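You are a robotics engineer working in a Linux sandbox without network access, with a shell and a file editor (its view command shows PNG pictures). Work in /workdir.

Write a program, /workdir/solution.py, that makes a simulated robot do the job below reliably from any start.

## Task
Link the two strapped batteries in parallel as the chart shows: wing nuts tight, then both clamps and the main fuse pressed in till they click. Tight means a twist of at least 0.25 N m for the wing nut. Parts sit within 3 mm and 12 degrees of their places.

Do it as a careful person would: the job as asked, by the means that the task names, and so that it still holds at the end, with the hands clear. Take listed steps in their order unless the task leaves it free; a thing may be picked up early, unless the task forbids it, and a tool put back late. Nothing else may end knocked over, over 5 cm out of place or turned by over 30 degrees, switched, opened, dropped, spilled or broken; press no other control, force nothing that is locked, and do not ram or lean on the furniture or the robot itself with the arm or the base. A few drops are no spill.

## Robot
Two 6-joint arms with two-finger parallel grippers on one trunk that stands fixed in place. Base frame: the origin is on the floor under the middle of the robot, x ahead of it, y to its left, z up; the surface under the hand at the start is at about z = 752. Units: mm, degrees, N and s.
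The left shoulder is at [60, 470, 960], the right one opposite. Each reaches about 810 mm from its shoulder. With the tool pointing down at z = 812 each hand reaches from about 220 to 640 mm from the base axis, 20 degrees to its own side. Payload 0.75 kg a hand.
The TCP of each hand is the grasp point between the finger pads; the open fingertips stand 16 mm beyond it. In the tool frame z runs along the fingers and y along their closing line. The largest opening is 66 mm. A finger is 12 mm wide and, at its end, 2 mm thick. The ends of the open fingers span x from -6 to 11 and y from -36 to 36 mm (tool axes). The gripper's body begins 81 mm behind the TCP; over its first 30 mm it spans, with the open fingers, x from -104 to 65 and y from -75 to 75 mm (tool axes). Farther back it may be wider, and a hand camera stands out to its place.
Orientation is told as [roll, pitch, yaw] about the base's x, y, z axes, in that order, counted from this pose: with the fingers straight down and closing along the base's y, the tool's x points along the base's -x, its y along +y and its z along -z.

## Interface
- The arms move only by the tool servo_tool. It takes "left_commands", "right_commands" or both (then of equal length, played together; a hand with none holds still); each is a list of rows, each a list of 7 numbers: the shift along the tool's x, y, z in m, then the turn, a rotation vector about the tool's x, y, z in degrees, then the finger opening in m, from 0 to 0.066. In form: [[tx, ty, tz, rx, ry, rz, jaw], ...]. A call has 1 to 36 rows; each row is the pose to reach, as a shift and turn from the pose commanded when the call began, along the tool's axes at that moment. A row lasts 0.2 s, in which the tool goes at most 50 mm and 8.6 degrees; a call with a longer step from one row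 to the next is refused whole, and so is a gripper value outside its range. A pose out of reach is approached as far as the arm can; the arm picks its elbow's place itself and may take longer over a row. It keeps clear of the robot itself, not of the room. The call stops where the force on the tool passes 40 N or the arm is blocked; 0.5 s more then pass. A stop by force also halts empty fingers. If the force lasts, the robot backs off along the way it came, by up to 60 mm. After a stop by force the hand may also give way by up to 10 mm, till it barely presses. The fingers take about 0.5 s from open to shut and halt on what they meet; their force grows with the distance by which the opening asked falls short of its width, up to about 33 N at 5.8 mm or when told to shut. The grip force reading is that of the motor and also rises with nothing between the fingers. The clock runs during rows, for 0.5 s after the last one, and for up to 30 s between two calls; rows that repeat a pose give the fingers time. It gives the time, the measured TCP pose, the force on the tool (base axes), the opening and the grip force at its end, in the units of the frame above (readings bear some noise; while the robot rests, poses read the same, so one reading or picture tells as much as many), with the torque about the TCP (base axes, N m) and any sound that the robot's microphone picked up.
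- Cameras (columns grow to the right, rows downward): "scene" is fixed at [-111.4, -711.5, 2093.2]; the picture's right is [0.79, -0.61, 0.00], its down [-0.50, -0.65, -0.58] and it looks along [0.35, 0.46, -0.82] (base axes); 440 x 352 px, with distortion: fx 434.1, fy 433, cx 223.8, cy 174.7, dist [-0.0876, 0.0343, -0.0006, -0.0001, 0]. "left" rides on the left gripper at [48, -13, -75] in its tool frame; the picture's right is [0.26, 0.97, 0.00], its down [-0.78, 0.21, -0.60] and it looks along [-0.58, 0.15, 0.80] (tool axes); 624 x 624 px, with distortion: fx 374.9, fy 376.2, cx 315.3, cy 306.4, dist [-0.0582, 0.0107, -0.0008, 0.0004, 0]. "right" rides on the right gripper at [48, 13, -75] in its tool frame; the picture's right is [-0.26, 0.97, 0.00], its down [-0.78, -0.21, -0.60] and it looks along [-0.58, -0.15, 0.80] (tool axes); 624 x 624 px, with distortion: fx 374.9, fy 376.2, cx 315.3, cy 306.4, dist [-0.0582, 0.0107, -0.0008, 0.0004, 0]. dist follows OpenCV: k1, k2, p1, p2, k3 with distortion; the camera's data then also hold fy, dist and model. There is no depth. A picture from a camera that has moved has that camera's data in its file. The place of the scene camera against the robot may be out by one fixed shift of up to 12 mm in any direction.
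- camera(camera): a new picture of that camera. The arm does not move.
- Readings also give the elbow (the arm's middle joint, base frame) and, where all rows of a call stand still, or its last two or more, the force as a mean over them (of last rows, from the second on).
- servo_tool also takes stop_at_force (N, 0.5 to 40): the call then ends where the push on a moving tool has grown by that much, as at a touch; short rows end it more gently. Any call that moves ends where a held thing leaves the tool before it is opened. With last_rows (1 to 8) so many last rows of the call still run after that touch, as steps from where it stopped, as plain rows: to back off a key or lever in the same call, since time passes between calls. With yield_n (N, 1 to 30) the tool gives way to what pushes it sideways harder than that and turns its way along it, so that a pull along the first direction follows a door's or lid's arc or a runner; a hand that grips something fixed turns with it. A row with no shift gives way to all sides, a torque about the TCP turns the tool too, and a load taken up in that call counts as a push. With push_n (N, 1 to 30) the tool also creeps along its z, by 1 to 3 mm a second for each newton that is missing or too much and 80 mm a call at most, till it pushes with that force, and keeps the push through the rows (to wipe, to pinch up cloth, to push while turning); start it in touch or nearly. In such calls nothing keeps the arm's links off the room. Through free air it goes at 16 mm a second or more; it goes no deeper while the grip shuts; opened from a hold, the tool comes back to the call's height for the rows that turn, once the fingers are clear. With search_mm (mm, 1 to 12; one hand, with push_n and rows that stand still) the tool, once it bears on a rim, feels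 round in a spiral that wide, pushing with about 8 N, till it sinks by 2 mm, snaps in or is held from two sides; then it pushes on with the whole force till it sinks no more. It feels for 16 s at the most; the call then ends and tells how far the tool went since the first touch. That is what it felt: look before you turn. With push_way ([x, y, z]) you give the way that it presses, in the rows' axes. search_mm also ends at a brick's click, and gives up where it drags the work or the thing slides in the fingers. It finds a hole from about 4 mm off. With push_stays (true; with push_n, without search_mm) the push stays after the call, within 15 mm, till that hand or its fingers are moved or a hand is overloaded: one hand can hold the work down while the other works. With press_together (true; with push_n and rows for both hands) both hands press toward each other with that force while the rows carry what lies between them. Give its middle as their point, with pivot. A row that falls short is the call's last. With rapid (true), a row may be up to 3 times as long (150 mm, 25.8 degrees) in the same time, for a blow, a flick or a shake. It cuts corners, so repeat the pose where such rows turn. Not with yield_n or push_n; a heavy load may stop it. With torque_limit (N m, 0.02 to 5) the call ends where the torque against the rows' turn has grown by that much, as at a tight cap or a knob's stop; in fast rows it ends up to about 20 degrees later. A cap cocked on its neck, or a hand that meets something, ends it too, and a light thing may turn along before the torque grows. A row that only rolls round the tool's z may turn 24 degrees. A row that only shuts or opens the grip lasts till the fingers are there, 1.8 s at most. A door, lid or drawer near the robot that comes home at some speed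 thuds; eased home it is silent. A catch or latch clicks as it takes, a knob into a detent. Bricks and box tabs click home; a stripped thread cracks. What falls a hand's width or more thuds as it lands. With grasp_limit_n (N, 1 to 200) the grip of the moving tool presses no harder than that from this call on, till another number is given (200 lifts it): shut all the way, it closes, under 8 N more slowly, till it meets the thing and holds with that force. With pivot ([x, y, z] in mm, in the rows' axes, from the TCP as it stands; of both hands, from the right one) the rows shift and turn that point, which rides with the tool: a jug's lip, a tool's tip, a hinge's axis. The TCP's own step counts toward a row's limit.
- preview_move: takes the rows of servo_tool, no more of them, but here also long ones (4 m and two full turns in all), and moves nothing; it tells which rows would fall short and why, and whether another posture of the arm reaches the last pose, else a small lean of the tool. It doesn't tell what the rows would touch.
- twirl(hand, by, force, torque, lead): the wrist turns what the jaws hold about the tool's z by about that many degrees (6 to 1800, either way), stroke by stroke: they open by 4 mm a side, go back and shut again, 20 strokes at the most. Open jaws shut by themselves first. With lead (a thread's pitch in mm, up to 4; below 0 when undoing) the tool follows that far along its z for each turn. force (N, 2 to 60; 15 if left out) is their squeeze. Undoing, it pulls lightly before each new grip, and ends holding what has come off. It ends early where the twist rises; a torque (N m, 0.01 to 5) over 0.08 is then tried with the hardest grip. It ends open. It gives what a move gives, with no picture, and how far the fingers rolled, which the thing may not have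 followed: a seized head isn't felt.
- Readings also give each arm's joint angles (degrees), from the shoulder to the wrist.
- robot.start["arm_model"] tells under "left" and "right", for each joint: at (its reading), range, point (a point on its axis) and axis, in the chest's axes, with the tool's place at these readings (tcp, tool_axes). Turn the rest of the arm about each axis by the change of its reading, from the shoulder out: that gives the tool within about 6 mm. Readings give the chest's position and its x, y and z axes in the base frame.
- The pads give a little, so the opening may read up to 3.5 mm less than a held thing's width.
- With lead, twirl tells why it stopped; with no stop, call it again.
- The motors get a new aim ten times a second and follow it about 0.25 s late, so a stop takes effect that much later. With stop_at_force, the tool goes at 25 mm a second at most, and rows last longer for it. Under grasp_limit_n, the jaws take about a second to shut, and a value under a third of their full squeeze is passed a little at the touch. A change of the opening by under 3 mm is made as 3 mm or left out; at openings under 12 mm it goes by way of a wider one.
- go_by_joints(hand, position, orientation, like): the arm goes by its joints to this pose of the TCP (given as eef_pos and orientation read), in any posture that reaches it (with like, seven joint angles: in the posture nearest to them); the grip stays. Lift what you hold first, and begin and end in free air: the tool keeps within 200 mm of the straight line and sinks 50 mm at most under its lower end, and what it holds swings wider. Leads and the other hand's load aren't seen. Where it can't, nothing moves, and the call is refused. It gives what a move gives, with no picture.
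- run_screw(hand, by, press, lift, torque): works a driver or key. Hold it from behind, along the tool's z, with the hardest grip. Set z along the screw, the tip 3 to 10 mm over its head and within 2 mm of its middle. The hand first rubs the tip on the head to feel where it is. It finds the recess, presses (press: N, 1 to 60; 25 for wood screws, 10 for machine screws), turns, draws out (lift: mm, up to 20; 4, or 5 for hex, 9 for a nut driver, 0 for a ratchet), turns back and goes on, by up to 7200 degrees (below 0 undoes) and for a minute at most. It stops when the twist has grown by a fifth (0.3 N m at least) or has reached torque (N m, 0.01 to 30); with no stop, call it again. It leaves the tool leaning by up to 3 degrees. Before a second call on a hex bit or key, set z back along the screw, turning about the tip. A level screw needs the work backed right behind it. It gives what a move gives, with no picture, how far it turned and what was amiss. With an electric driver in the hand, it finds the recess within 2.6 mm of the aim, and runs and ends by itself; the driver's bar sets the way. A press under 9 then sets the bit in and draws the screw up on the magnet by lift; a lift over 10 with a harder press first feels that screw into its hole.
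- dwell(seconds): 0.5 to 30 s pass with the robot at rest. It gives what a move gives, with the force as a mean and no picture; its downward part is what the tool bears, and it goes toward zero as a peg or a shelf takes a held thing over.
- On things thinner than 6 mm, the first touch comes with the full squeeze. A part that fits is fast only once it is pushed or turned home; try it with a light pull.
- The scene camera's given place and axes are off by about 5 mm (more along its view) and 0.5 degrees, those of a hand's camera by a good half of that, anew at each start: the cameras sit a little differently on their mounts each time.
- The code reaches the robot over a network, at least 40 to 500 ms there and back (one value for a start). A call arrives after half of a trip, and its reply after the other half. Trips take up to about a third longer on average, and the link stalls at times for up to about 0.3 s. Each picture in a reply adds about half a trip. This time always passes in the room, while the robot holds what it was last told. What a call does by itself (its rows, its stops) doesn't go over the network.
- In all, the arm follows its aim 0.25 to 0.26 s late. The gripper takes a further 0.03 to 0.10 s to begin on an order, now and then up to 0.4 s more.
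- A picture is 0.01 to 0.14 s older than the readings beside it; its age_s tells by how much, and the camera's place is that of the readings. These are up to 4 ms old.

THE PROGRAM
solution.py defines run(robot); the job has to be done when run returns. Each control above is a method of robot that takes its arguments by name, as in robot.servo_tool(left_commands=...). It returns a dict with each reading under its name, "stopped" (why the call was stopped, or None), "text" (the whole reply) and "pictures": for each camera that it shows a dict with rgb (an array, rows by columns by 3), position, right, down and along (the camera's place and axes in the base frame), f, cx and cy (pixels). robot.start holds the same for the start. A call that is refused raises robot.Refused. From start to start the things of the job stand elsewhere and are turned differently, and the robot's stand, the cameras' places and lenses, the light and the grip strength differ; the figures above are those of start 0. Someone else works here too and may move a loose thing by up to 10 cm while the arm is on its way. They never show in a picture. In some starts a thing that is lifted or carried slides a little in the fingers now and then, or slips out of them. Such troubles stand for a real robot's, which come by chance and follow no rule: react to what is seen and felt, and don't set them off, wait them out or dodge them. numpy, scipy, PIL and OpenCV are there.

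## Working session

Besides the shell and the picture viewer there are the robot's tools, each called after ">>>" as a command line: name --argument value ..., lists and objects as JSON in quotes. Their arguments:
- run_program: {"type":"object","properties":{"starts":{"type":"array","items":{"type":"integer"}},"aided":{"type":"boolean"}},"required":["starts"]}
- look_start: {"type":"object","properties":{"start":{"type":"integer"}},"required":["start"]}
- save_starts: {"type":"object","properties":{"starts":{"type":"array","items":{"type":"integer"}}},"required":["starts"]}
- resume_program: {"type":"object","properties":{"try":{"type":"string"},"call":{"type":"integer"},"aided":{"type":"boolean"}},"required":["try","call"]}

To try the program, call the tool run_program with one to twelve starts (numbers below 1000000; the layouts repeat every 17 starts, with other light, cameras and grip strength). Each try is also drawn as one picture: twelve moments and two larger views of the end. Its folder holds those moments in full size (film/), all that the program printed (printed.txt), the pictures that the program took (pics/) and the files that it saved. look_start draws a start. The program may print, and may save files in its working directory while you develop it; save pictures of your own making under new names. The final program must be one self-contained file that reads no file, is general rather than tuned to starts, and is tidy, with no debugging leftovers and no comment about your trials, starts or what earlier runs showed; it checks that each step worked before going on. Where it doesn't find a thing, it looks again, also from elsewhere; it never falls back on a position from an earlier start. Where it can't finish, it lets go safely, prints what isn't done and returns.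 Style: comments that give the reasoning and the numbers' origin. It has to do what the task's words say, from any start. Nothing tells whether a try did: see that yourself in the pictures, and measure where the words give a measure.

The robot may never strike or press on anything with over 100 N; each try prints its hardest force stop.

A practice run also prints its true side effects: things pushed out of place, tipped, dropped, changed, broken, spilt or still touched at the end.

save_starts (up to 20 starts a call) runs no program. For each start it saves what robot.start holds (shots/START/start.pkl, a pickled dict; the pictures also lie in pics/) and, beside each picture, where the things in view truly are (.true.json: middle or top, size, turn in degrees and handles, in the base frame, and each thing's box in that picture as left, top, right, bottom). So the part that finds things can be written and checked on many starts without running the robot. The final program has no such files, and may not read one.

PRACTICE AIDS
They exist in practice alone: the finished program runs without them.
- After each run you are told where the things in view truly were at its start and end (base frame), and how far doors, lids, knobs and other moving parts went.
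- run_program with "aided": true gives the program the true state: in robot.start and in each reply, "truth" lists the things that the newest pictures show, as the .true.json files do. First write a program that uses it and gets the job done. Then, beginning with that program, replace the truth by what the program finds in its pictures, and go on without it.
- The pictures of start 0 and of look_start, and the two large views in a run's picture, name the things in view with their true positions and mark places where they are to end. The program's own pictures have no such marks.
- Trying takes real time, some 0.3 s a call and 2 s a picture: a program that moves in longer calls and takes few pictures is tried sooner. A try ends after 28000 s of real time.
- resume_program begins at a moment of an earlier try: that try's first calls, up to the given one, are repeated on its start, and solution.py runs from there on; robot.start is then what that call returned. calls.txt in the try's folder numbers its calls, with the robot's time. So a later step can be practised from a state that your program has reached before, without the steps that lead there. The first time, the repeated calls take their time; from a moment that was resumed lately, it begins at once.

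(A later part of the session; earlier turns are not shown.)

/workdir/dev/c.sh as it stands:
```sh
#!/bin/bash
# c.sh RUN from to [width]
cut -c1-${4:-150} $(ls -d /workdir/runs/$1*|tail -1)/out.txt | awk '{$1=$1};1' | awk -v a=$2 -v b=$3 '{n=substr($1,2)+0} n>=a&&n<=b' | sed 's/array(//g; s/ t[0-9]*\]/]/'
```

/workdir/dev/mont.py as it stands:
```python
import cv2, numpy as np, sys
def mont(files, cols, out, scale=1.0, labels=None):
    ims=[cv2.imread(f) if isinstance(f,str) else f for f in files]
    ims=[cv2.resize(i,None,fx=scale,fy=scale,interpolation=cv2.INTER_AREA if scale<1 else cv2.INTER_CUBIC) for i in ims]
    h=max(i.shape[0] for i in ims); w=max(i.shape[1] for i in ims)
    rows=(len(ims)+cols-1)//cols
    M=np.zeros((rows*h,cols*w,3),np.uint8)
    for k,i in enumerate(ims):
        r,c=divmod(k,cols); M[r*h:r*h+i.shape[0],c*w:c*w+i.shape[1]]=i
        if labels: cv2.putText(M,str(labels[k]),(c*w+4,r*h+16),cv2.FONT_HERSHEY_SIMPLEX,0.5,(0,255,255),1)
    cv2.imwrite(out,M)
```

```bash
cd /workdir; for r in runs/054*; do echo "## $r"; ls $r | tr '\n' ' '; echo; tail -2 $r/out.txt | cut -c1-200; tail -1 $r/calls.txt 2>/dev/null| cut -c1-200; du -sh $r | cut -f1; done; cat dev/harness.py
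```

```text
## runs/054_start137
calls.txt film film.png im_000_left.png im_000_right.png im_000_scene.png im_004_left.png im_007_left.png im_010_left.png im_013_left.png im_016_left.png im_019_left.png im_022_left.png im_025_left.png im_029_right.png im_032_right.png im_035_right.png im_038_right.png im_041_right.png im_044_right.png im_047_right.png im_050_right.png im_054_right.png im_057_right.png im_060_right.png im_065_right.png im_068_right.png im_071_right.png im_076_scene.png im_082_right.png im_086_left.png im_090_right.png im_093_right.png im_096_right.png im_099_right.png im_102_right.png im_105_right.png im_108_right.png im_111_right.png im_114_right.png im_117_right.png im_120_right.png im_123_right.png im_128_right.png im_131_right.png im_134_right.png im_138_right.png im_145_right.png im_152_left.png im_156_left.png im_161_left.png im_164_left.png im_169_left.png im_175_left.png im_179_right.png im_183_left.png im_186_left.png im_189_left.png im_196_left.png im_199_left.png im_203_scene.png im_209_left.png im_213_right.png im_217_left.png im_220_left.png im_223_left.png im_234_left.png im_237_left.png im_240_left.png im_244_left.png im_250_left.png im_257_right.png im_260_right.png im_263_right.png im_267_left.png im_271_left.png im_274_left.png im_277_left.png im_280_left.png im_283_left.png im_286_left.png im_289_left.png im_292_left.png im_295_left.png im_298_left.png im_301_left.png im_306_left.png im_309_left.png im_312_left.png im_316_left.png im_322_left.png im_329_left.png im_336_left.png im_343_left.png im_350_left.png im_356_left.png im_363_right.png im_366_right.png im_369_right.png im_373_right.png im_377_left.png im_381_right.png im_385_left.png im_388_left.png im_391_left.png im_394_left.png im_397_left.png im_400_left.png im_403_left.png im_406_left.png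 im_409_left.png im_412_left.png im_415_left.png im_418_left.png im_421_left.png im_424_left.png im_427_left.png im_430_left.png im_433_left.png im_436_left.png im_439_left.png im_442_left.png im_445_left.png im_448_left.png im_451_left.png im_454_left.png im_457_left.png im_460_left.png im_464_scene.png im_467_right.png im_470_right.png im_473_right.png im_479_right.png im_483_right.png im_489_right.png im_501_right.png im_504_right.png im_507_right.png im_510_right.png im_513_right.png im_516_right.png im_519_right.png im_522_right.png im_525_right.png im_528_right.png im_531_right.png im_537_right.png im_541_scene.png im_545_right.png im_548_right.png im_551_right.png im_554_right.png im_557_right.png im_560_right.png im_563_right.png im_566_right.png im_569_right.png im_575_right.png im_580_scene.png im_583_left.png im_586_left.png im_591_left.png im_597_left.png im_601_left.png im_606_left.png im_620_left.png im_623_left.png im_626_left.png im_629_left.png im_632_left.png im_635_left.png im_638_left.png im_642_left.png im_649_left.png im_653_scene.png im_657_left.png im_660_left.png im_663_left.png im_666_left.png im_669_left.png im_672_left.png im_675_left.png im_678_left.png im_681_left.png im_684_left.png im_687_left.png im_690_left.png im_693_left.png im_696_left.png im_699_left.png im_702_left.png im_705_left.png im_708_left.png im_711_left.png im_714_left.png im_726_left.png im_729_left.png im_740_left.png im_743_left.png im_754_left.png im_757_left.png im_768_left.png im_771_left.png im_782_left.png im_785_left.png im_797_left.png im_800_left.png im_809_left.png im_813_scene.png im_816_left.png im_819_left.png im_822_left.png im_829_left.png im_833_scene.png im_837_left.png im_840_left.png im_843_left.png im_846_left.png im_849_left.png im_852_left.png im_855_left.png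 im_858_left.png im_861_left.png im_864_left.png im_867_left.png im_870_left.png im_873_left.png im_876_left.png im_879_left.png im_882_left.png im_885_left.png im_888_left.png im_891_left.png im_894_left.png im_897_left.png im_899_scene.png im_902_left.png im_905_left.png im_908_left.png im_913_left.png im_917_scene.png im_923_left.png im_926_left.png im_929_left.png im_932_left.png im_939_left.png im_943_left.png im_950_left.png im_953_left.png im_972_left.png log2.pkl out.txt pics printed.txt solution.py states.pkl 
[973 t1982] RESULT the black clamp ok 74
[973 t1982] real 4332
973 1981.7 s servo_tool
267M
## runs/054_start138
calls.txt film film.png im_000_left.png im_000_right.png im_000_scene.png im_004_left.png im_007_left.png im_010_left.png im_013_left.png im_016_left.png im_019_left.png im_022_left.png im_025_left.png im_029_right.png im_032_right.png im_035_right.png im_038_right.png im_041_right.png im_044_right.png im_047_right.png im_050_right.png im_054_right.png im_057_right.png im_060_right.png im_063_right.png im_068_right.png im_071_right.png im_074_right.png im_078_right.png im_085_right.png im_092_left.png im_096_left.png im_101_left.png im_104_left.png im_111_left.png im_117_left.png im_121_right.png im_125_left.png im_128_left.png im_131_left.png im_140_left.png im_143_left.png im_147_scene.png im_153_left.png im_157_right.png im_161_left.png im_164_left.png im_167_left.png im_170_left.png im_173_left.png im_176_left.png im_179_left.png im_182_left.png im_185_left.png im_188_left.png im_191_left.png im_195_left.png im_198_left.png im_201_left.png im_204_left.png im_207_left.png im_210_left.png im_213_left.png im_216_left.png im_219_left.png im_222_left.png im_225_left.png im_228_left.png im_234_left.png im_238_right.png im_242_left.png im_245_left.png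 im_248_left.png im_251_left.png im_254_left.png im_257_left.png im_260_left.png im_263_left.png im_266_left.png im_269_left.png im_272_left.png im_275_left.png im_279_left.png im_282_left.png im_285_left.png im_288_left.png im_291_left.png im_294_left.png im_297_left.png im_300_left.png im_303_left.png im_306_left.png im_309_left.png im_312_left.png im_315_left.png im_318_left.png im_322_left.png im_325_left.png im_328_left.png im_332_scene.png im_335_right.png im_338_right.png im_341_right.png im_348_right.png im_352_right.png im_359_right.png im_372_right.png im_375_right.png im_378_right.png im_381_right.png im_387_right.png im_391_scene.png im_395_right.png im_398_right.png im_401_right.png im_407_right.png im_411_scene.png im_415_right.png im_418_right.png im_421_right.png im_424_right.png im_427_right.png im_430_right.png im_433_right.png im_436_right.png im_439_right.png im_442_right.png im_445_right.png im_448_right.png im_451_right.png im_458_right.png im_462_right.png im_469_right.png im_481_left.png im_484_left.png im_487_left.png im_490_left.png im_493_left.png im_498_left.png im_502_left.png im_509_left.png im_523_left.png im_526_left.png im_529_left.png im_532_left.png im_535_left.png im_538_left.png im_541_left.png im_544_left.png im_550_left.png im_554_scene.png im_558_left.png im_561_left.png im_564_left.png im_567_left.png im_570_left.png im_573_left.png im_576_left.png im_579_left.png im_582_left.png im_585_left.png im_591_left.png im_610_scene.png im_623_left.png im_626_left.png im_629_left.png im_636_left.png im_640_scene.png im_644_left.png im_647_left.png im_650_left.png im_653_left.png im_660_left.png im_663_left.png im_672_left.png im_675_left.png im_678_left.png im_683_left.png im_687_scene.png im_693_left.png im_696_left.png im_699_left.png im_702_left.png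 im_707_left.png im_711_left.png im_722_left.png im_735_left.png im_753_scene.png log2.pkl out.txt pics printed.txt solution.py states.pkl 
[753 t1342] RESULT the black clamp FAILED [(-25, 584, 757, 54.0, 54)] 84
[753 t1342] real 2929
753 1342.5 s camera
194M
## runs/054_start139
im_000_left.png im_000_right.png im_000_scene.png im_004_left.png im_007_left.png im_010_left.png im_013_left.png im_016_left.png im_019_left.png im_022_left.png im_025_left.png im_029_right.png im_032_right.png im_035_right.png im_038_right.png im_041_right.png im_044_right.png im_047_right.png im_050_right.png im_054_right.png im_057_right.png im_060_right.png im_065_right.png im_068_right.png im_072_scene.png im_078_right.png im_082_left.png im_086_right.png im_089_right.png im_092_right.png im_095_right.png im_098_right.png im_101_right.png im_104_right.png im_107_right.png im_110_right.png im_115_right.png im_118_right.png im_121_right.png im_125_right.png im_131_right.png im_138_left.png im_142_left.png im_147_left.png im_150_left.png im_155_left.png im_161_left.png im_165_right.png im_169_left.png im_172_left.png im_175_left.png im_180_left.png im_183_left.png im_187_scene.png im_193_left.png im_197_right.png im_201_left.png im_204_left.png im_207_left.png im_210_left.png im_213_left.png im_216_left.png im_219_left.png im_222_left.png im_225_left.png im_228_left.png im_236_left.png im_239_left.png im_248_left.png im_251_left.png im_259_left.png im_262_left.png im_270_left.png im_273_left.png im_281_left.png im_284_left.png im_292_left.png im_295_left.png im_298_left.png im_301_left.png im_304_left.png im_307_left.png im_310_left.png im_313_left.png im_316_left.png im_319_left.png im_322_left.png im_325_left.png im_328_left.png im_337_left.png im_340_left.png im_349_left.png im_352_left.png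 im_360_left.png im_363_left.png im_366_left.png im_369_left.png im_377_left.png im_380_left.png im_388_left.png im_391_left.png im_402_left.png im_406_right.png im_410_left.png im_413_left.png im_416_left.png im_419_left.png im_422_left.png im_425_left.png im_428_left.png im_431_left.png im_434_left.png im_437_left.png im_445_left.png im_448_left.png im_456_left.png im_459_left.png im_467_left.png im_470_left.png im_473_left.png im_476_left.png im_479_left.png im_482_left.png im_485_left.png im_488_left.png im_491_left.png im_494_left.png im_497_left.png im_500_left.png im_508_left.png im_511_left.png im_519_left.png im_522_left.png im_531_left.png im_534_left.png im_537_left.png im_541_scene.png im_544_right.png im_547_right.png im_550_right.png im_555_right.png im_559_right.png im_566_right.png im_580_right.png im_583_right.png im_586_right.png im_592_right.png im_596_scene.png im_600_right.png im_603_right.png im_606_right.png im_609_right.png im_612_right.png im_615_right.png im_618_right.png im_621_right.png im_624_right.png im_627_right.png im_630_right.png im_633_right.png im_636_right.png im_639_right.png log2.pkl out.txt pics printed.txt solution.py states.pkl 
[633 t1030] lying [ 460.5 -304.   745.5] 0.51 62 90 [ 464.54 -302.47  746.44]
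[636 t1046] lying [528.  -31.  927.5] 0.42 46 90 [524.55  -6.33 930.26]
181M
## runs/054_start140
im_000_left.png im_000_right.png im_000_scene.png im_004_left.png im_007_left.png im_010_left.png im_013_left.png im_016_left.png im_019_left.png im_022_left.png im_025_left.png im_029_right.png im_032_right.png im_035_right.png im_038_right.png im_041_right.png im_044_right.png im_047_right.png im_050_right.png im_054_right.png im_057_right.png im_060_right.png im_067_right.png im_070_right.png im_073_right.png im_077_scene.png im_083_right.png im_087_left.png im_091_right.png im_094_right.png im_097_right.png im_100_right.png im_103_right.png im_106_right.png im_109_right.png im_112_right.png im_115_right.png im_122_right.png im_125_right.png im_128_right.png im_132_right.png im_139_right.png im_146_left.png im_150_left.png im_155_left.png im_158_left.png im_165_left.png im_171_left.png im_175_right.png im_179_left.png im_182_left.png im_185_left.png im_192_left.png im_199_left.png im_203_right.png im_207_left.png im_210_left.png im_213_left.png im_220_left.png im_223_left.png im_227_scene.png im_233_left.png im_237_right.png im_241_left.png im_244_left.png im_247_left.png im_250_left.png im_257_left.png im_260_left.png im_263_left.png im_267_left.png im_272_left.png im_279_right.png im_282_right.png im_285_right.png im_289_left.png im_293_left.png im_296_left.png im_299_left.png im_302_left.png im_305_left.png im_308_left.png im_311_left.png im_314_left.png im_317_left.png im_322_left.png im_325_left.png im_328_left.png im_332_left.png im_339_left.png im_343_left.png im_347_left.png im_354_left.png im_361_left.png im_368_left.png im_375_left.png im_388_scene.png im_391_right.png im_394_right.png im_397_right.png im_403_right.png im_407_right.png im_414_right.png im_428_right.png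 im_431_right.png im_435_right.png im_442_right.png im_446_scene.png im_450_right.png im_453_right.png im_456_right.png im_459_right.png im_462_right.png im_465_right.png im_468_right.png im_471_right.png im_474_right.png im_477_right.png im_480_right.png im_483_right.png im_486_right.png im_489_right.png im_492_right.png im_495_right.png im_498_right.png im_501_right.png im_504_right.png im_507_right.png im_510_right.png im_514_scene.png im_517_left.png im_520_left.png im_523_left.png im_529_left.png im_533_left.png im_540_left.png im_543_left.png im_557_left.png im_560_left.png im_563_left.png im_566_left.png im_571_left.png im_575_scene.png im_579_left.png im_582_left.png im_585_left.png im_588_left.png log2.pkl out.txt pics printed.txt solution.py states.pkl 
[582 t1031] scan wing nut [(0.34, array([537., 494., 740.])), (0.29, array([623., 385., 741.])), (0.29, array([663., 566., 740.]))]
[585 t1036] scan wing nut [(0.39, array([378., 845., 738.])), (0.36, array([282., 315., 739.])), (0.35, array([371., 824., 739.]))]
164M
## runs/054_start141
im_000_left.png im_000_right.png im_000_scene.png im_004_left.png im_007_left.png im_010_left.png im_013_left.png im_016_left.png im_019_left.png im_022_left.png im_025_left.png im_029_right.png im_032_right.png im_035_right.png im_038_right.png im_041_right.png im_044_right.png im_047_right.png im_050_right.png im_054_right.png im_057_right.png im_060_right.png im_065_right.png im_068_right.png im_071_right.png im_075_right.png im_082_right.png im_089_left.png im_093_left.png im_098_left.png im_101_left.png im_107_left.png im_113_left.png im_117_right.png im_121_left.png im_124_left.png im_127_left.png im_132_left.png im_135_left.png im_138_left.png im_143_scene.png im_149_left.png im_153_right.png im_157_left.png im_160_left.png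 im_163_left.png im_166_left.png im_169_left.png im_172_left.png im_175_left.png im_178_left.png im_181_left.png im_184_left.png im_189_left.png im_192_left.png im_195_left.png im_199_left.png im_206_left.png im_213_right.png im_216_right.png im_220_right.png im_225_right.png im_228_right.png im_235_right.png im_241_right.png im_245_left.png im_249_right.png im_253_right.png im_256_right.png im_259_right.png im_263_left.png im_267_left.png im_270_left.png im_273_left.png im_276_left.png im_279_left.png im_282_left.png im_285_left.png im_288_left.png im_291_left.png im_294_left.png im_297_left.png im_300_left.png im_303_left.png im_306_left.png im_309_left.png im_312_left.png im_315_left.png im_318_left.png im_321_left.png im_324_left.png im_327_left.png im_330_left.png im_333_left.png im_336_left.png im_340_scene.png im_343_right.png im_346_right.png im_349_right.png im_352_right.png im_359_right.png im_363_right.png im_369_right.png im_383_right.png im_386_right.png im_389_right.png im_392_right.png im_395_right.png im_398_right.png im_401_right.png im_404_right.png im_411_right.png im_415_scene.png im_419_right.png im_422_right.png im_425_right.png im_428_right.png im_431_right.png im_434_right.png im_437_right.png im_440_right.png im_443_right.png im_446_right.png im_449_right.png im_452_right.png im_458_right.png im_463_scene.png im_466_left.png im_469_left.png im_472_left.png im_475_left.png im_482_left.png im_486_left.png im_493_left.png im_496_left.png im_509_left.png im_512_left.png im_515_left.png im_520_left.png im_524_scene.png im_528_left.png im_531_left.png im_534_left.png im_537_left.png im_540_left.png im_543_left.png im_546_left.png im_549_left.png im_552_left.png im_555_left.png im_558_left.png im_561_left.png im_564_left.png im_568_left.png im_571_left.png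 im_574_left.png im_577_left.png im_580_left.png log2.pkl out.txt pics printed.txt solution.py states.pkl 
< truncated lines 25-29 >
...png im_013_left.png im_016_left.png im_019_left.png im_022_left.png im_025_left.png im_029_right.png im_032_right.png im_035_right.png im_038_right.png im_041_right.png im_044_right.png im_047_right.png im_050_right.png im_054_right.png im_057_right.png im_060_right.png im_065_right.png im_068_right.png im_071_right.png im_075_right.png im_082_right.png im_089_left.png im_093_left.png im_098_left.png im_101_left.png im_105_left.png im_111_left.png im_115_right.png im_119_left.png im_122_left.png im_125_left.png im_130_left.png im_133_left.png im_136_left.png im_141_scene.png im_147_left.png im_151_right.png im_155_left.png im_158_left.png im_161_left.png im_164_left.png im_167_left.png im_170_left.png im_173_left.png im_176_left.png im_179_left.png im_184_left.png im_187_left.png im_190_left.png im_194_left.png im_201_left.png im_208_left.png im_215_left.png im_223_right.png im_226_right.png im_229_right.png im_233_right.png im_236_right.png im_239_right.png im_242_right.png im_246_right.png im_249_right.png im_252_right.png im_255_right.png im_259_left.png im_263_left.png im_266_left.png im_269_left.png im_272_left.png im_275_left.png im_278_left.png im_281_left.png im_284_left.png im_287_left.png im_290_left.png im_293_left.png im_296_left.png im_299_left.png im_302_left.png im_305_left.png im_308_left.png im_311_left.png im_314_left.png im_317_left.png im_320_left.png im_323_left.png im_329_left.png im_333_right.png im_337_left.png im_340_left.png im_343_left.png im_346_left.png im_349_left.png im_352_left.png im_355_left.png im_358_left.png im_361_left.png im_364_left.png im_367_left.png im_370_left.png im_373_left.png im_376_left.png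 im_379_left.png im_382_left.png im_385_left.png im_388_left.png im_391_left.png im_394_left.png im_397_left.png im_400_left.png im_403_left.png im_406_left.png im_410_scene.png im_413_right.png im_416_right.png im_419_right.png im_422_right.png im_427_right.png im_431_right.png im_438_right.png im_450_right.png im_453_right.png im_456_right.png im_459_right.png im_465_right.png im_469_scene.png im_473_right.png im_476_right.png im_479_right.png im_482_right.png im_485_right.png im_488_right.png im_491_right.png im_494_right.png im_497_right.png im_500_right.png log2.pkl out.txt pics printed.txt solution.py states.pkl 
[494 t933] askew 0.35 66 [-4.1  1.8  0.4 10.5 17.1  3.7]
[497 t936] scan wing nut [(0.51, array([571., -22., 920.])), (0.41, array([503., -25., 918.])), (0.29, array([544., -34., 920.]))]
142M
## runs/054_start144
calls.txt film film.png im_000_left.png im_000_right.png im_000_scene.png im_004_left.png im_007_left.png im_010_left.png im_013_left.png im_016_left.png im_019_left.png im_022_left.png im_025_left.png im_029_right.png im_032_right.png im_035_right.png im_038_right.png im_041_right.png im_044_right.png im_047_right.png im_050_right.png im_054_right.png im_057_right.png im_060_right.png im_069_right.png im_072_right.png im_075_right.png im_079_right.png im_085_right.png im_092_left.png im_096_left.png im_101_left.png im_104_left.png im_110_left.png im_116_left.png im_120_right.png im_124_left.png im_127_left.png im_130_left.png im_135_left.png im_138_left.png im_142_scene.png im_148_left.png im_152_right.png im_156_left.png im_159_left.png im_162_left.png im_167_left.png im_170_left.png im_173_left.png im_177_left.png im_184_left.png im_191_right.png im_194_right.png im_197_right.png im_201_left.png im_205_left.png im_208_left.png im_211_left.png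 im_214_left.png im_217_left.png im_220_left.png im_223_left.png im_226_left.png im_229_left.png im_232_left.png im_235_left.png im_239_left.png im_246_left.png im_249_left.png im_252_left.png im_256_left.png im_263_left.png im_270_right.png im_273_right.png im_276_right.png im_280_right.png im_284_left.png im_288_right.png im_292_left.png im_295_left.png im_298_left.png im_301_left.png im_304_left.png im_307_left.png im_310_left.png im_313_left.png im_316_left.png im_319_left.png im_322_left.png im_325_left.png im_330_left.png im_333_left.png im_336_left.png im_340_left.png im_346_left.png im_353_right.png im_356_right.png im_359_right.png im_363_left.png im_367_left.png im_370_left.png im_373_left.png im_376_left.png im_379_left.png im_382_left.png im_385_left.png im_388_left.png im_391_left.png im_394_left.png im_397_left.png im_400_left.png im_407_left.png im_410_left.png im_413_left.png im_417_left.png im_421_left.png im_428_right.png im_431_right.png im_434_right.png im_438_right.png im_440_scene.png im_443_right.png im_446_right.png im_449_right.png im_455_right.png im_459_right.png im_466_right.png im_480_right.png im_483_right.png im_486_right.png im_489_right.png im_495_right.png im_499_scene.png im_503_right.png im_506_right.png im_509_right.png im_512_right.png im_515_right.png im_518_right.png im_521_right.png im_524_right.png im_527_right.png im_530_right.png im_533_right.png im_536_right.png im_542_right.png im_555_scene.png im_558_left.png im_561_left.png im_564_left.png im_570_left.png im_574_left.png im_579_left.png im_593_left.png im_596_left.png im_599_left.png im_602_left.png im_607_left.png im_611_scene.png im_615_left.png im_618_left.png im_621_left.png im_626_left.png im_630_scene.png im_634_left.png im_637_left.png im_640_left.png im_643_left.png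 im_646_left.png im_649_left.png im_652_left.png im_655_left.png im_658_left.png im_661_left.png im_664_left.png im_667_left.png im_670_left.png im_673_left.png im_676_left.png im_680_left.png im_687_left.png im_691_left.png im_700_left.png im_703_left.png im_706_left.png im_713_left.png im_717_left.png im_724_left.png im_733_left.png im_736_left.png im_739_left.png im_744_left.png im_748_scene.png im_752_left.png im_755_left.png im_758_left.png im_761_left.png im_764_left.png im_767_left.png im_770_left.png im_773_left.png im_776_left.png im_779_left.png im_782_left.png im_785_left.png im_788_left.png im_791_left.png im_794_left.png im_797_left.png im_800_left.png im_803_left.png im_806_left.png im_809_left.png im_812_left.png im_814_scene.png im_817_left.png im_820_left.png im_823_left.png im_828_left.png im_832_scene.png im_838_left.png im_841_left.png im_844_left.png im_847_left.png im_854_left.png im_858_left.png im_865_left.png im_883_left.png log2.pkl out.txt pics printed.txt solution.py states.pkl 
[884 t1538] RESULT the black clamp ok 70
[884 t1538] real 3411
884 1538.2 s servo_tool
256M
## runs/054_start145
calls.txt film film.png im_000_left.png im_000_right.png im_000_scene.png im_004_left.png im_007_left.png im_010_left.png im_013_left.png im_016_left.png im_019_left.png im_022_left.png im_025_left.png im_029_right.png im_032_right.png im_035_right.png im_038_right.png im_041_right.png im_044_right.png im_047_right.png im_050_right.png im_054_right.png im_057_right.png im_060_right.png im_071_right.png im_074_right.png im_077_right.png im_081_right.png im_088_right.png im_095_left.png im_099_left.png im_104_left.png im_107_left.png im_111_left.png im_117_left.png im_121_right.png im_125_left.png im_128_left.png im_131_left.png im_142_left.png im_145_left.png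 im_149_scene.png im_155_left.png im_159_right.png im_163_left.png im_166_left.png im_169_left.png im_172_left.png im_175_left.png im_178_left.png im_181_left.png im_184_left.png im_187_left.png im_192_left.png im_195_left.png im_198_left.png im_202_left.png im_209_left.png im_216_right.png im_219_right.png im_222_right.png im_226_left.png im_230_left.png im_233_left.png im_236_left.png im_239_left.png im_242_left.png im_245_left.png im_248_left.png im_251_left.png im_254_left.png im_257_left.png im_260_left.png im_263_left.png im_267_left.png im_272_left.png im_284_left.png im_287_left.png im_290_left.png im_293_left.png im_296_left.png im_299_left.png im_302_left.png im_305_left.png im_308_left.png im_311_left.png im_314_left.png im_317_left.png im_320_left.png im_323_left.png im_329_left.png im_333_right.png im_337_left.png im_340_left.png im_343_left.png im_346_left.png im_349_left.png im_352_left.png im_355_left.png im_358_left.png im_361_left.png im_364_left.png im_367_left.png im_370_left.png im_373_left.png im_376_left.png im_379_left.png im_382_left.png im_385_left.png im_388_left.png im_391_left.png im_394_left.png im_397_left.png im_400_left.png im_404_scene.png im_407_right.png im_410_right.png im_413_right.png im_420_right.png im_424_right.png im_430_right.png im_443_right.png im_446_right.png im_449_right.png im_452_right.png im_458_right.png im_462_scene.png im_466_right.png im_469_right.png im_472_right.png im_475_right.png im_478_right.png im_481_right.png im_484_right.png im_487_right.png im_492_right.png im_496_scene.png im_500_right.png im_503_right.png im_506_right.png im_509_right.png im_512_right.png im_515_right.png im_518_right.png im_521_right.png im_524_right.png im_527_right.png im_530_right.png im_533_right.png im_540_right.png im_545_scene.png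 im_548_left.png im_551_left.png im_554_left.png im_559_left.png im_563_left.png im_568_left.png im_582_left.png im_585_left.png im_588_left.png im_591_left.png im_596_left.png im_600_scene.png im_604_left.png im_607_left.png im_610_left.png im_613_left.png im_616_left.png im_619_left.png im_622_left.png im_625_left.png im_628_left.png im_631_left.png im_634_left.png im_638_left.png im_642_left.png im_645_left.png im_648_left.png im_652_left.png im_659_left.png im_662_left.png im_671_left.png im_674_left.png im_677_left.png im_682_left.png im_686_scene.png im_690_left.png im_693_left.png im_696_left.png im_699_left.png im_702_left.png im_705_left.png im_708_left.png im_711_left.png im_714_left.png im_717_left.png im_720_left.png im_724_left.png im_727_left.png im_731_left.png im_734_left.png im_738_left.png im_742_left.png im_745_left.png im_748_left.png im_751_left.png im_754_left.png im_757_left.png im_760_left.png im_763_left.png im_767_scene.png im_770_left.png im_773_left.png im_776_left.png im_781_left.png im_785_scene.png im_789_left.png im_792_left.png im_795_left.png im_798_left.png im_801_left.png im_804_left.png im_807_left.png im_810_left.png im_813_left.png im_816_left.png im_819_left.png im_822_left.png im_825_left.png im_828_left.png im_831_left.png im_834_left.png im_837_left.png im_840_left.png im_843_left.png im_846_left.png im_849_left.png im_852_left.png im_855_left.png im_857_scene.png im_860_left.png im_863_left.png im_866_left.png im_871_left.png im_875_scene.png im_881_left.png im_884_left.png im_887_left.png im_890_left.png im_895_left.png im_899_left.png im_906_left.png im_909_left.png im_912_left.png im_916_left.png im_931_left.png log2.pkl out.txt pics printed.txt solution.py states.pkl 
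[932 t1800] RESULT the black clamp ok 75
[932 t1800] real 3862
932 1800.4 s servo_tool
269M
import builtins,time,traceback,copyreg,io
from lib import *
import lib
class Proxy:
    def __init__(s,robot,n):
        s.strict=False;s._r=robot;s.n=n;s.start=robot.start;s.Refused=robot.Refused;s.log=[];s.job=None;s.truth=robot.start.get('truth');s.rec('start',None,robot.start)
    def rec(s,name,args,rep):
        r={k:v for k,v in rep.items() if k!='pictures'}
        r['pictures']={c:{k:v for k,v in p.items() if k!='rgb'} for c,p in rep.get('pictures',{}).items()}
        for c,p in rep.get('pictures',{}).items(): cv2.imwrite(f'im_{s.n:03d}_{c}.png',p['rgb'][...,::-1])
        s.log.append((s.n,name,args,r));s.truth=rep.get('truth') or s.truth
        with open('log2.pkl','ab') as f: pickle.dump(s.log[-1],f)
    def save(s):
        if s.job is None: return
        class Pk(pickle.Pickler):
            def persistent_id(p,o):
                if o is s: return 'robot'
                if isinstance(o,Picture) or (isinstance(o,np.ndarray) and o.size>50000): return 'none'
        with open('states.pkl','ab') as f:
            b=io.BytesIO();Pk(b).dump(s.job);pickle.dump((s.n,b.getvalue()),f)
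    def __getattr__(s,name):
        def f(**a):
            s.save()
            try: rep=getattr(s._r,name)(**a)
            except s.Refused as e: print('REFUSED',name,e);raise
            s.n+=1;s.rec(name,a,rep)
            extra=[l for l in rep['text'].split('\n') if not l.startswith(('left_','right_','time','chest','left joints','right joints','taken','stops so far'))]
            if extra: print('  <',name,' | '.join(extra))
            if s.strict and name=='servo_tool' and (rep.get('stopped') and not ('stop_at_force' in a or 'torque_limit' in a or 'search_mm' in a) or 'out of reach' in rep['text']): raise RuntimeError('strict')
            return rep
        return f
    def things(s,name): return [t for t in s.truth if t['name']==name]
def records(path):
    with open(path,'rb') as f:
        while True:
            try: yield pickle.load(f)
            except EOFError: return
def loadstate(run,call,robot=None):
    class Up(pickle.Unpickler):
        def persistent_load(p,i): return robot if i=='robot' else None
    return Up(io.BytesIO([b for n,b in records(run+'/states.pkl') if n==call][-1])).load()
def launch(robot,main,run=None,call=0):
    out=open('out.txt','w');P=builtins.print;t0=time.time()
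    r=Proxy(robot,call)
    def pr(*a,**k): P(f'[{r.n} t{r.job.rig.reply["time"] if r.job else 0:.0f}]',*a,file=out,flush=True)
    builtins.print=pr
    try:
        r.job=loadstate('/workdir/runs/'+run,call,r) if run else Job(r)
        r.job.__class__=Job
        main(r.job,r)
    except Exception: P(traceback.format_exc(),file=out,flush=True);P('EXCEPTION')
    finally: r.save();pr('real',round(time.time()-t0));builtins.print=P
def views(run,calls=None):
    """rebuild Views of a run from its saved states"""
    run=sorted(glob.glob(f'/workdir/runs/{run}*'))[0];St=dict(records(run+'/states.pkl'))
    class Up(pickle.Unpickler):
        def persistent_load(p,i): return None
    for n,name,a,r in records(run+'/log2.pkl'):
        if name=='camera' and a['camera']!='scene' and (calls is None or n in calls):
            job=Up(io.BytesIO(St[n-1])).load();h=a['camera'];arm=getattr(job.rig,h)
            v=View({**r['pictures'][h],'rgb':cv2.imread(f'{run}/im_{n:03d}_{h}.png')[...,::-1]},job.rig.calibration,h,arm.joints,arm.opening)
            v.n=n;v.job=job;v.truth=r.get('truth');v.opening=arm.opening;yield v
```

```bash
cd /workdir; cat dev/t11.py; cat dev/t27.py; python dev/t27.py 054_start144 right 538-545 2>&1 | head -30
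```

```text
from harness import *
run=sorted(glob.glob(f'/workdir/runs/{sys.argv[1]}*'))[0];h=sys.argv[2]
S=set()
for x in sys.argv[3:]: S|=set(range(int(x.split('-')[0]),int(x.split('-')[-1])+1))
for n,name,a,r in records(run+'/log2.pkl'):
    if n in S and name!='camera':
        rows=a.get(h+'_commands');l=np.array(rows[-1]) if rows else None
        print(n,name[:5],{k:v for k,v in a.items() if k not in(h+'_commands','push_way')},'' if l is None else (len(rows),(read_pose(r,h)[:3,:3]@l[:3]*1000).round(1).tolist(),round(l[6]*1000)),r[h+'_eef_pos'],r[h+'_contact_force'],r[h+'_gripper_width'],r['stopped'] or '')
from harness import *
run=sorted(glob.glob(f'/workdir/runs/{sys.argv[1]}*'))[0];h=sys.argv[2]
S=set()
for x in sys.argv[3:]: S|=set(range(int(x.split('-')[0]),int(x.split('-')[-1])+1))
for n,name,a,r in records(run+'/log2.pkl'):
    if n in S and name not in('camera','dwell'):
        print(n,name[:5],len(a.get(h+'_commands',[])),np.round(r[h+'_eef_pos']).astype(int),np.round(r[h+'_orientation']).astype(int),np.round(np.delete(r[h+'_joint angles'],2)).astype(int),r[h+'_gripper_width'],(r['stopped'] or '')[:30],'OOR' if 'out of reach' in r['text'] else '')
538 servo 1 [594  23 962] [ -4 -55  34] [ 47  51  44 -28  34  31] 48.0  
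539 servo 1 [594  23 962] [ -4 -55  34] [ 47  51  44 -28  34  31] 36.7  
540 servo 3 [593  22 964] [ -4 -53  34] [ 47  51  42 -25  38  28] 36.7  
543 servo 13 [587  24 971] [ -4 -53  34] [ 47  50  42 -24  38  28] 16.8 stopped in row 3 (right hand): 
544 servo 2 [597  22 959] [ -4 -55  33] [ 47  52  43 -27  34  31] 0.0  
545 servo 1 [597  22 959] [ -5 -55  34] [ 47  52  43 -27  35  31] 0.0  
```

```bash
cd /workdir; python dev/t11.py 054_start144 right 537-546; python dev/t11.py 054_start137 right 570-577;  python dev/t11.py 054_start138 left 586-596; python dev/t11.py 054_start145 right 535-542; cat dev/show.py | head -20
```

```text
537 servo {} (5, [19.7, -1.0, -26.3], 48) [596.2, 20.8, 964.0] [0.0, 1.7, 1.8] 48.0 
538 servo {} (1, [-6.3, 8.9, 3.7], 48) [593.9, 23.3, 961.7] [-5.4, -6.4, 0.2] 48.0 
539 servo {} (1, [0.0, 0.0, -0.0], 0) [594.3, 22.9, 961.5] [-6.8, -9.1, 1.3] 36.7 
540 servo {} (3, [1.5, 0.3, 41.2], 0) [592.6, 21.6, 963.9] [1.8, 0.0, -14.3] 36.7 
541 dwell {'seconds': 0.5}  [592.6, 21.6, 963.9] [2.7, -0.2, -14.6] 36.7 
543 servo {} (13, [-125.0, -45.5, -24.0], 0) [587.2, 23.8, 971.1] [-6.3, -4.8, 0.7] 16.8 stopped in row 3 (right hand): the force on the tool passed its limit at 40 N (the readings are from after the stop); the commanded pose is now the measured one
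544 servo {} (2, [10.0, -4.3, -19.9], 0) [597.4, 22.4, 959.2] [-2.8, -1.2, 4.6] 0.0 
545 servo {} (1, [-2.3, 3.7, 4.4], 0) [597.4, 22.5, 959.2] [-7.0, -7.5, 2.2] 0.0 
546 servo {} (1, [1.7, -3.2, 0.2], 0) [597.5, 22.6, 959.0] [0.0, 2.6, 7.3] 0.0 
570 servo {} (5, [10.9, 1.4, -28.9], 48) [601.6, -78.0, 963.5] [0.6, 1.4, 2.3] 47.9 
571 servo {} (1, [-0.9, 0.7, -1.1], 48) [601.7, -78.3, 962.0] [-1.0, -0.4, 1.0] 47.9 
572 servo {} (1, [0.0, 0.0, 0.0], 0) [600.9, -77.7, 961.2] [-0.9, -0.9, 3.4] 36.9 
573 servo {} (3, [-0.6, 4.5, 44.4], 0) [597.4, -79.2, 965.7] [1.3, -0.2, -17.2] 36.9 
574 dwell {'seconds': 0.5}  [597.0, -79.2, 966.2] [-0.4, -1.7, -17.2] 36.9 
576 servo {} (13, [-157.2, -178.7, -22.5], 0) [585.8, -101.0, 1011.8] [-0.2, 0.4, -0.2] 0.0 stopped in row 3 (right hand): the held thing left the tool; the commanded pose is now the measured one
577 servo {} (1, [-0.0, 0.0, 0.0], 14) [586.3, -102.5, 1011.5] [-4.3, -3.4, -2.4] 14.1 
586 servo {} (5, [5.1, -10.2, -27.6], 48) [599.9, 20.4, 969.1] [-0.5, 0.0, 2.1] 47.9 
587 servo {} (1, [1.1, 1.6, -0.9], 48) [600.9, 22.2, 966.8] [-3.5, 2.2, 0.8] 47.9 
588 servo {} (1, [-0.0, 0.0, -0.0], 0) [601.1, 22.2, 966.6] [-0.5, 0.6, 4.9] 36.7 
589 servo {} (3, [1.6, -1.6, 46.0], 0) [599.8, 22.3, 968.1] [8.5, -8.0, -20.0] 36.7 
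590 dwell {'seconds': 0.5}  [600.0, 22.2, 968.0] [7.9, -8.4, -16.3] 36.7 
592 servo {} (13, [-238.3, 135.5, -21.7], 0) [600.9, 26.3, 980.7] [-5.5, 4.5, 0.7] 9.7 stopped in row 3 (left hand): the force on the tool passed its limit at 40 N (the readings are from after the stop); the commanded pose is now the measured one
593 servo {} (2, [2.4, -0.6, -23.3], 0) [602.5, 20.9, 964.4] [-4.0, 3.7, 10.0] 0.0 
594 servo {} (1, [2.0, -0.5, 8.9], 0) [602.1, 21.0, 964.7] [-8.0, 5.9, 1.3] 0.0 
595 servo {} (1, [-3.1, -1.2, -0.9], 0) [602.4, 20.6, 964.6] [0.4, 0.4, 8.1] 0.0 
596 servo {} (1, [3.4, 0.2, 8.1], 0) [603.4, 20.0, 966.4] [-2.1, 1.8, 2.8] 0.0 
535 servo {} (1, [-0.8, -0.5, 0.7], 48) [549.0, -23.7, 961.2] [-5.0, -5.0, -0.1] 47.8 
536 servo {} (1, [0.9, 2.7, 5.6], 48) [549.4, -22.2, 965.1] [-5.1, -5.1, -0.9] 47.8 
537 servo {} (1, [0.0, 0.0, 0.0], 0) [549.4, -22.0, 965.1] [-2.6, -1.4, 3.8] 36.8 
538 servo {} (3, [2.0, -1.5, 37.9], 0) [548.4, -23.6, 966.7] [4.7, 4.4, -20.7] 37.1 
539 dwell {'seconds': 0.5}  [548.1, -23.8, 967.2] [3.7, 2.3, -19.7] 36.8 
541 servo {} (14, [-273.7, -19.0, -1.8], 0) [540.9, -23.3, 970.5] [-4.1, -6.0, -2.0] 0.0 stopped in row 3 (right hand): the force on the tool passed its limit at 40 N (the readings are from after the stop); the commanded pose is now the measured one
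542 servo {} (1, [-0.0, -0.0, -0.0], 14) [544.1, -24.5, 971.9] [-2.9, -3.1, 0.0] 13.9 
# show.py RUN [calls...] [-c u,v,half] [-s scale] [-n cols]
import sys,glob,cv2,numpy as np; sys.path.insert(0,'/workdir/dev')
from mont import mont
a=sys.argv[1:];o={}
while len(a)>2 and a[-2] in('-c','-s','-n'): o[a[-2]]=a[-1];a=a[:-2]
run=sorted(glob.glob('/workdir/runs/*'))[-1] if a[0]=='last' else glob.glob(f'/workdir/runs/{a[0]}*')[0]
F=sorted(glob.glob(run+'/im_*.png'),key=lambda f:int(f.split('im_')[1].split('_')[0]))
num=lambda f:int(f.split('im_')[1].split('_')[0])
if a[1:]:
    S=set()
    for x in a[1:]: S|=set(range(int(x.split('-')[0]),int(x.split('-')[-1])+1))
    F=[f for f in F if num(f) in S]
ims=[]
for f in F:
    im=cv2.imread(f);im=(255*(im/255.)**.75).astype(np.uint8)
    if 'scene' not in f:
        im=cv2.rotate(im,cv2.ROTATE_180)
        if '-c' in o: u,v,h=map(int,o['-c'].split(','));im=im[max(0,v-h):v+h,max(0,u-h):u+h]
    ims.append(im)
mont(ims,int(o.get('-n',min(4,len(ims)))),'/workdir/view/a.png',float(o.get('-s',.6)),[f.split('im_')[1][:-4] for f in F])
```

```bash
cd /workdir; dev/c.sh 054_start144 520 534 160; echo; dev/c.sh 054_start138 575 583 160; echo; dev/c.sh 054_start145 524 531 160; echo; dev/c.sh 054_start141 443 450 160; sed -n 272,284p src/p6_job.py; cat dev/topple.py
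```

```text
[521] scan wing nut [(0.37, [551., 234., 921.])), (0.36, [394., 235., 921.])), (0.31, [394., 25., 921.]))]
[524] scan wing nut [(0.47, [616., 34., 923.])), (0.44, [587., 15., 921.])), (0.4, [547., 30., 921.]))]
[527] scan wing nut [(0.49, [618., 30., 923.])), (0.39, [549., 27., 921.])), (0.33, [412., -75., 922.]))]
[530] scan wing nut [(0.4, [396., 24., 921.])), (0.38, [395., 232., 921.])), (0.29, [552., 232., 920.]))]
[533] again wing nut 0.78 134 [-17.7 -8.6 10.6 0.3 -0.5 -4.3]

[576] scan wing nut [(0.37, [413., -94., 921.])), (0.35, [388., 19., 921.])), (0.28, [ 581., -168., 918.]))]
[579] scan wing nut [(0.56, [609., 11., 922.])), (0.25, [542., 13., 919.])), (0.21, [384., 17., 922.]))]
[582] again wing nut 0.71 124 [-12.4 7.4 9.9 -0.5 -1.1 -1.2]

[524] scan wing nut [(0.48, [570., -24., 921.])), (0.4, [498., -27., 923.])), (0.32, [538., -35., 923.]))]
[527] scan wing nut [(0.36, [343., -27., 923.])), (0.35, [349., 181., 922.])), (0.33, [373., 87., 922.]))]
[530] again wing nut 0.7 122 [-14.4 -4.5 9.6 0.1 -1.2 -0. ]

[443] scan wing nut [(0.46, [576., -33., 922.])), (0.38, [509., -33., 918.])), (0.33, [511., 177., 920.]))]
[446] scan wing nut [(0.36, [514., 172., 919.])), (0.33, [550., 147., 920.])), (0.32, [354., -35., 919.]))]
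[449] again wing nut 0.77 138 [-11.9 -7.5 10.2 0.1 -0.9 2.4]
                & (norm(points[:, :2] - shoulder(arm.hand)[:2], axis=1) < 760) & (points[:, 0] > 150))

    def on_top(self, points, clear=0.0):
        """Which points lie over the batteries, this far clear of the studs."""
        x, y, _ = abs(at(inv(self.bank), points)).T
        return (x < 190) & (y < 210) & (np.hypot(x - STUD_X, y - TERMINAL_Y) >= clear)

    def overhead(self, arm, table, views=None):
        """The map of the table or of the batteries' top, by default from the latest search."""
        views = views or self.views.get((arm, table), [])
        if table:
            return Overhead(views, self.table, lambda points: self.on_table(arm, points))
        return Overhead(views, self.bank[2, 3], lambda points: self.on_top(points, WING_TIP + 4))
import random
def main(job,r):
    rnd=random.Random(int(r.start['left_eef_pos'][0]*1000));orig=Rig.play;st={'budget':None,'name':''}
    def where():
        r.camera(camera='scene');b=job.bank[:3,3]
        return [(*[int(v) for v in np.array(t['centre'])-[b[0],b[1],0]],t.get('yaw'),t.get('tilt')) for t in r.truth if st['name'] in t['name'] and 'rest' not in t['name'] and 'holder' not in t['name'] and t['centre'][2]<940+40*('nut' not in t['name'])]
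    def play(self,paths,free=True,**options):
        arm,rows=next(iter(paths.items()))
        if st['budget'] is not None and arm in job.sources and free and not options and arm.opening>5:
            k=st['budget']
            if len(rows)<=k: st['budget']-=len(rows)
            else:
                st['budget']=None
                orig(self,{arm:rows[:k]+[row._replace(jaw=arm.opening+12) for row in rows[k:k+2]]})
                arm.grip(0);self.call('dwell',seconds=2)
                print('DROP',st['name'],'at',(rows[k].aim[:3,3]-job.bank[:3,3]*[1,1,0]).round().tolist(),'->',where())
                return 'held thing left the tool (injected)'
        return orig(self,paths,free,**options)
    Rig.play=play
    def attempt(name,step,*a,tries=2,first=False):
        n=r.n;ok=False
        for k in range(tries):
            job.retry=k>0 or first
            try: step(*a);ok=True;break
            except Trouble as t: print(f'Trouble with {name}: {t}.');job.clear()
        print('RESULT',name,'ok' if ok else 'FAILED '+str(where()),r.n-n);return ok
    def quick_nut(arm,end):
        place=stud(arm,end);job.start_nut(arm,place)
        job.occupy(place,WING_TIP,NUT_REST+WING_TOP);job.park(arm)
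    def toss(arm,held):
        top=rnd.random()<.2
        p=at(job.bank,(rnd.uniform(-100,90),arm.side*(rnd.uniform(135,160) if top else rnd.uniform(205,250) if rnd.random()<.6 else rnd.uniform(250,380)),55))
        best=min(((job.strain(arm,t)+abs(angle_between((t@held)[:3,2],Z)-80)/20,t) for t in (aimed(p,bearing(arm,p)+y,tl,l) for y in(-60,-30,0,30,60) for tl in range(-30,51,10) for l in(-40,-20,0,20,40))),key=lambda o:o[0])[1]
        job.travel(arm,best);arm.grip(66);job.sources.pop(arm);job.rig.call('dwell',seconds=2)
        print('DROP',st['name'],round(angle_between((best@held)[:3,2],Z)),'->',where());job.park(arm)
    def again(arm): toss(arm,job.fetch_nut(arm,stud(arm,-1)))
    S=job.steps();L,R=job.left,job.right
    if not attempt(*S[0]): return
    for k,c in((1,'red'),(2,'black')):
        st['name']=c+' ring';st['budget']=rnd.randrange(22,42) if k==2 or rnd.random()<.4 else None
        attempt(*S[k],tries=3);st['budget']=None
    st['name']='wing nut'
    for arm in(R,L):
        attempt('far nut '+arm.hand,quick_nut,arm,1)
        attempt('toss nut '+arm.hand,again,arm) and attempt('nut 1 '+arm.hand,again,arm,tries=1,first=True) and attempt('nut 2 '+arm.hand,quick_nut,arm,-1,tries=1,first=True)
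    st['name']='main fuse'
    def roll():
        spot=job.bank@upright((-92,-48,9),90)
        held=job.fetch(L,FUSE,lambda f:job.fuse_hold(L,f,spot,(0,)))
        p=at(job.bank,(rnd.uniform(-100,60),rnd.uniform(203,225),55))
        job.travel(L,aimed(p,rnd.uniform(-25,25),15));L.grip(66);job.sources.pop(L);job.rig.call('dwell',seconds=3);print('DROP',st['name'],where());job.park(L)
    def relay():
        job.pass_fuse()
        if job.fuse_spot is None: raise Trouble('no fuse')
    attempt('toss fuse',roll) and attempt('fuse',relay,tries=1,first=True)
    st['name']='black push';st['budget']=rnd.randrange(10,34)
    attempt(*S[9],tries=3)
```

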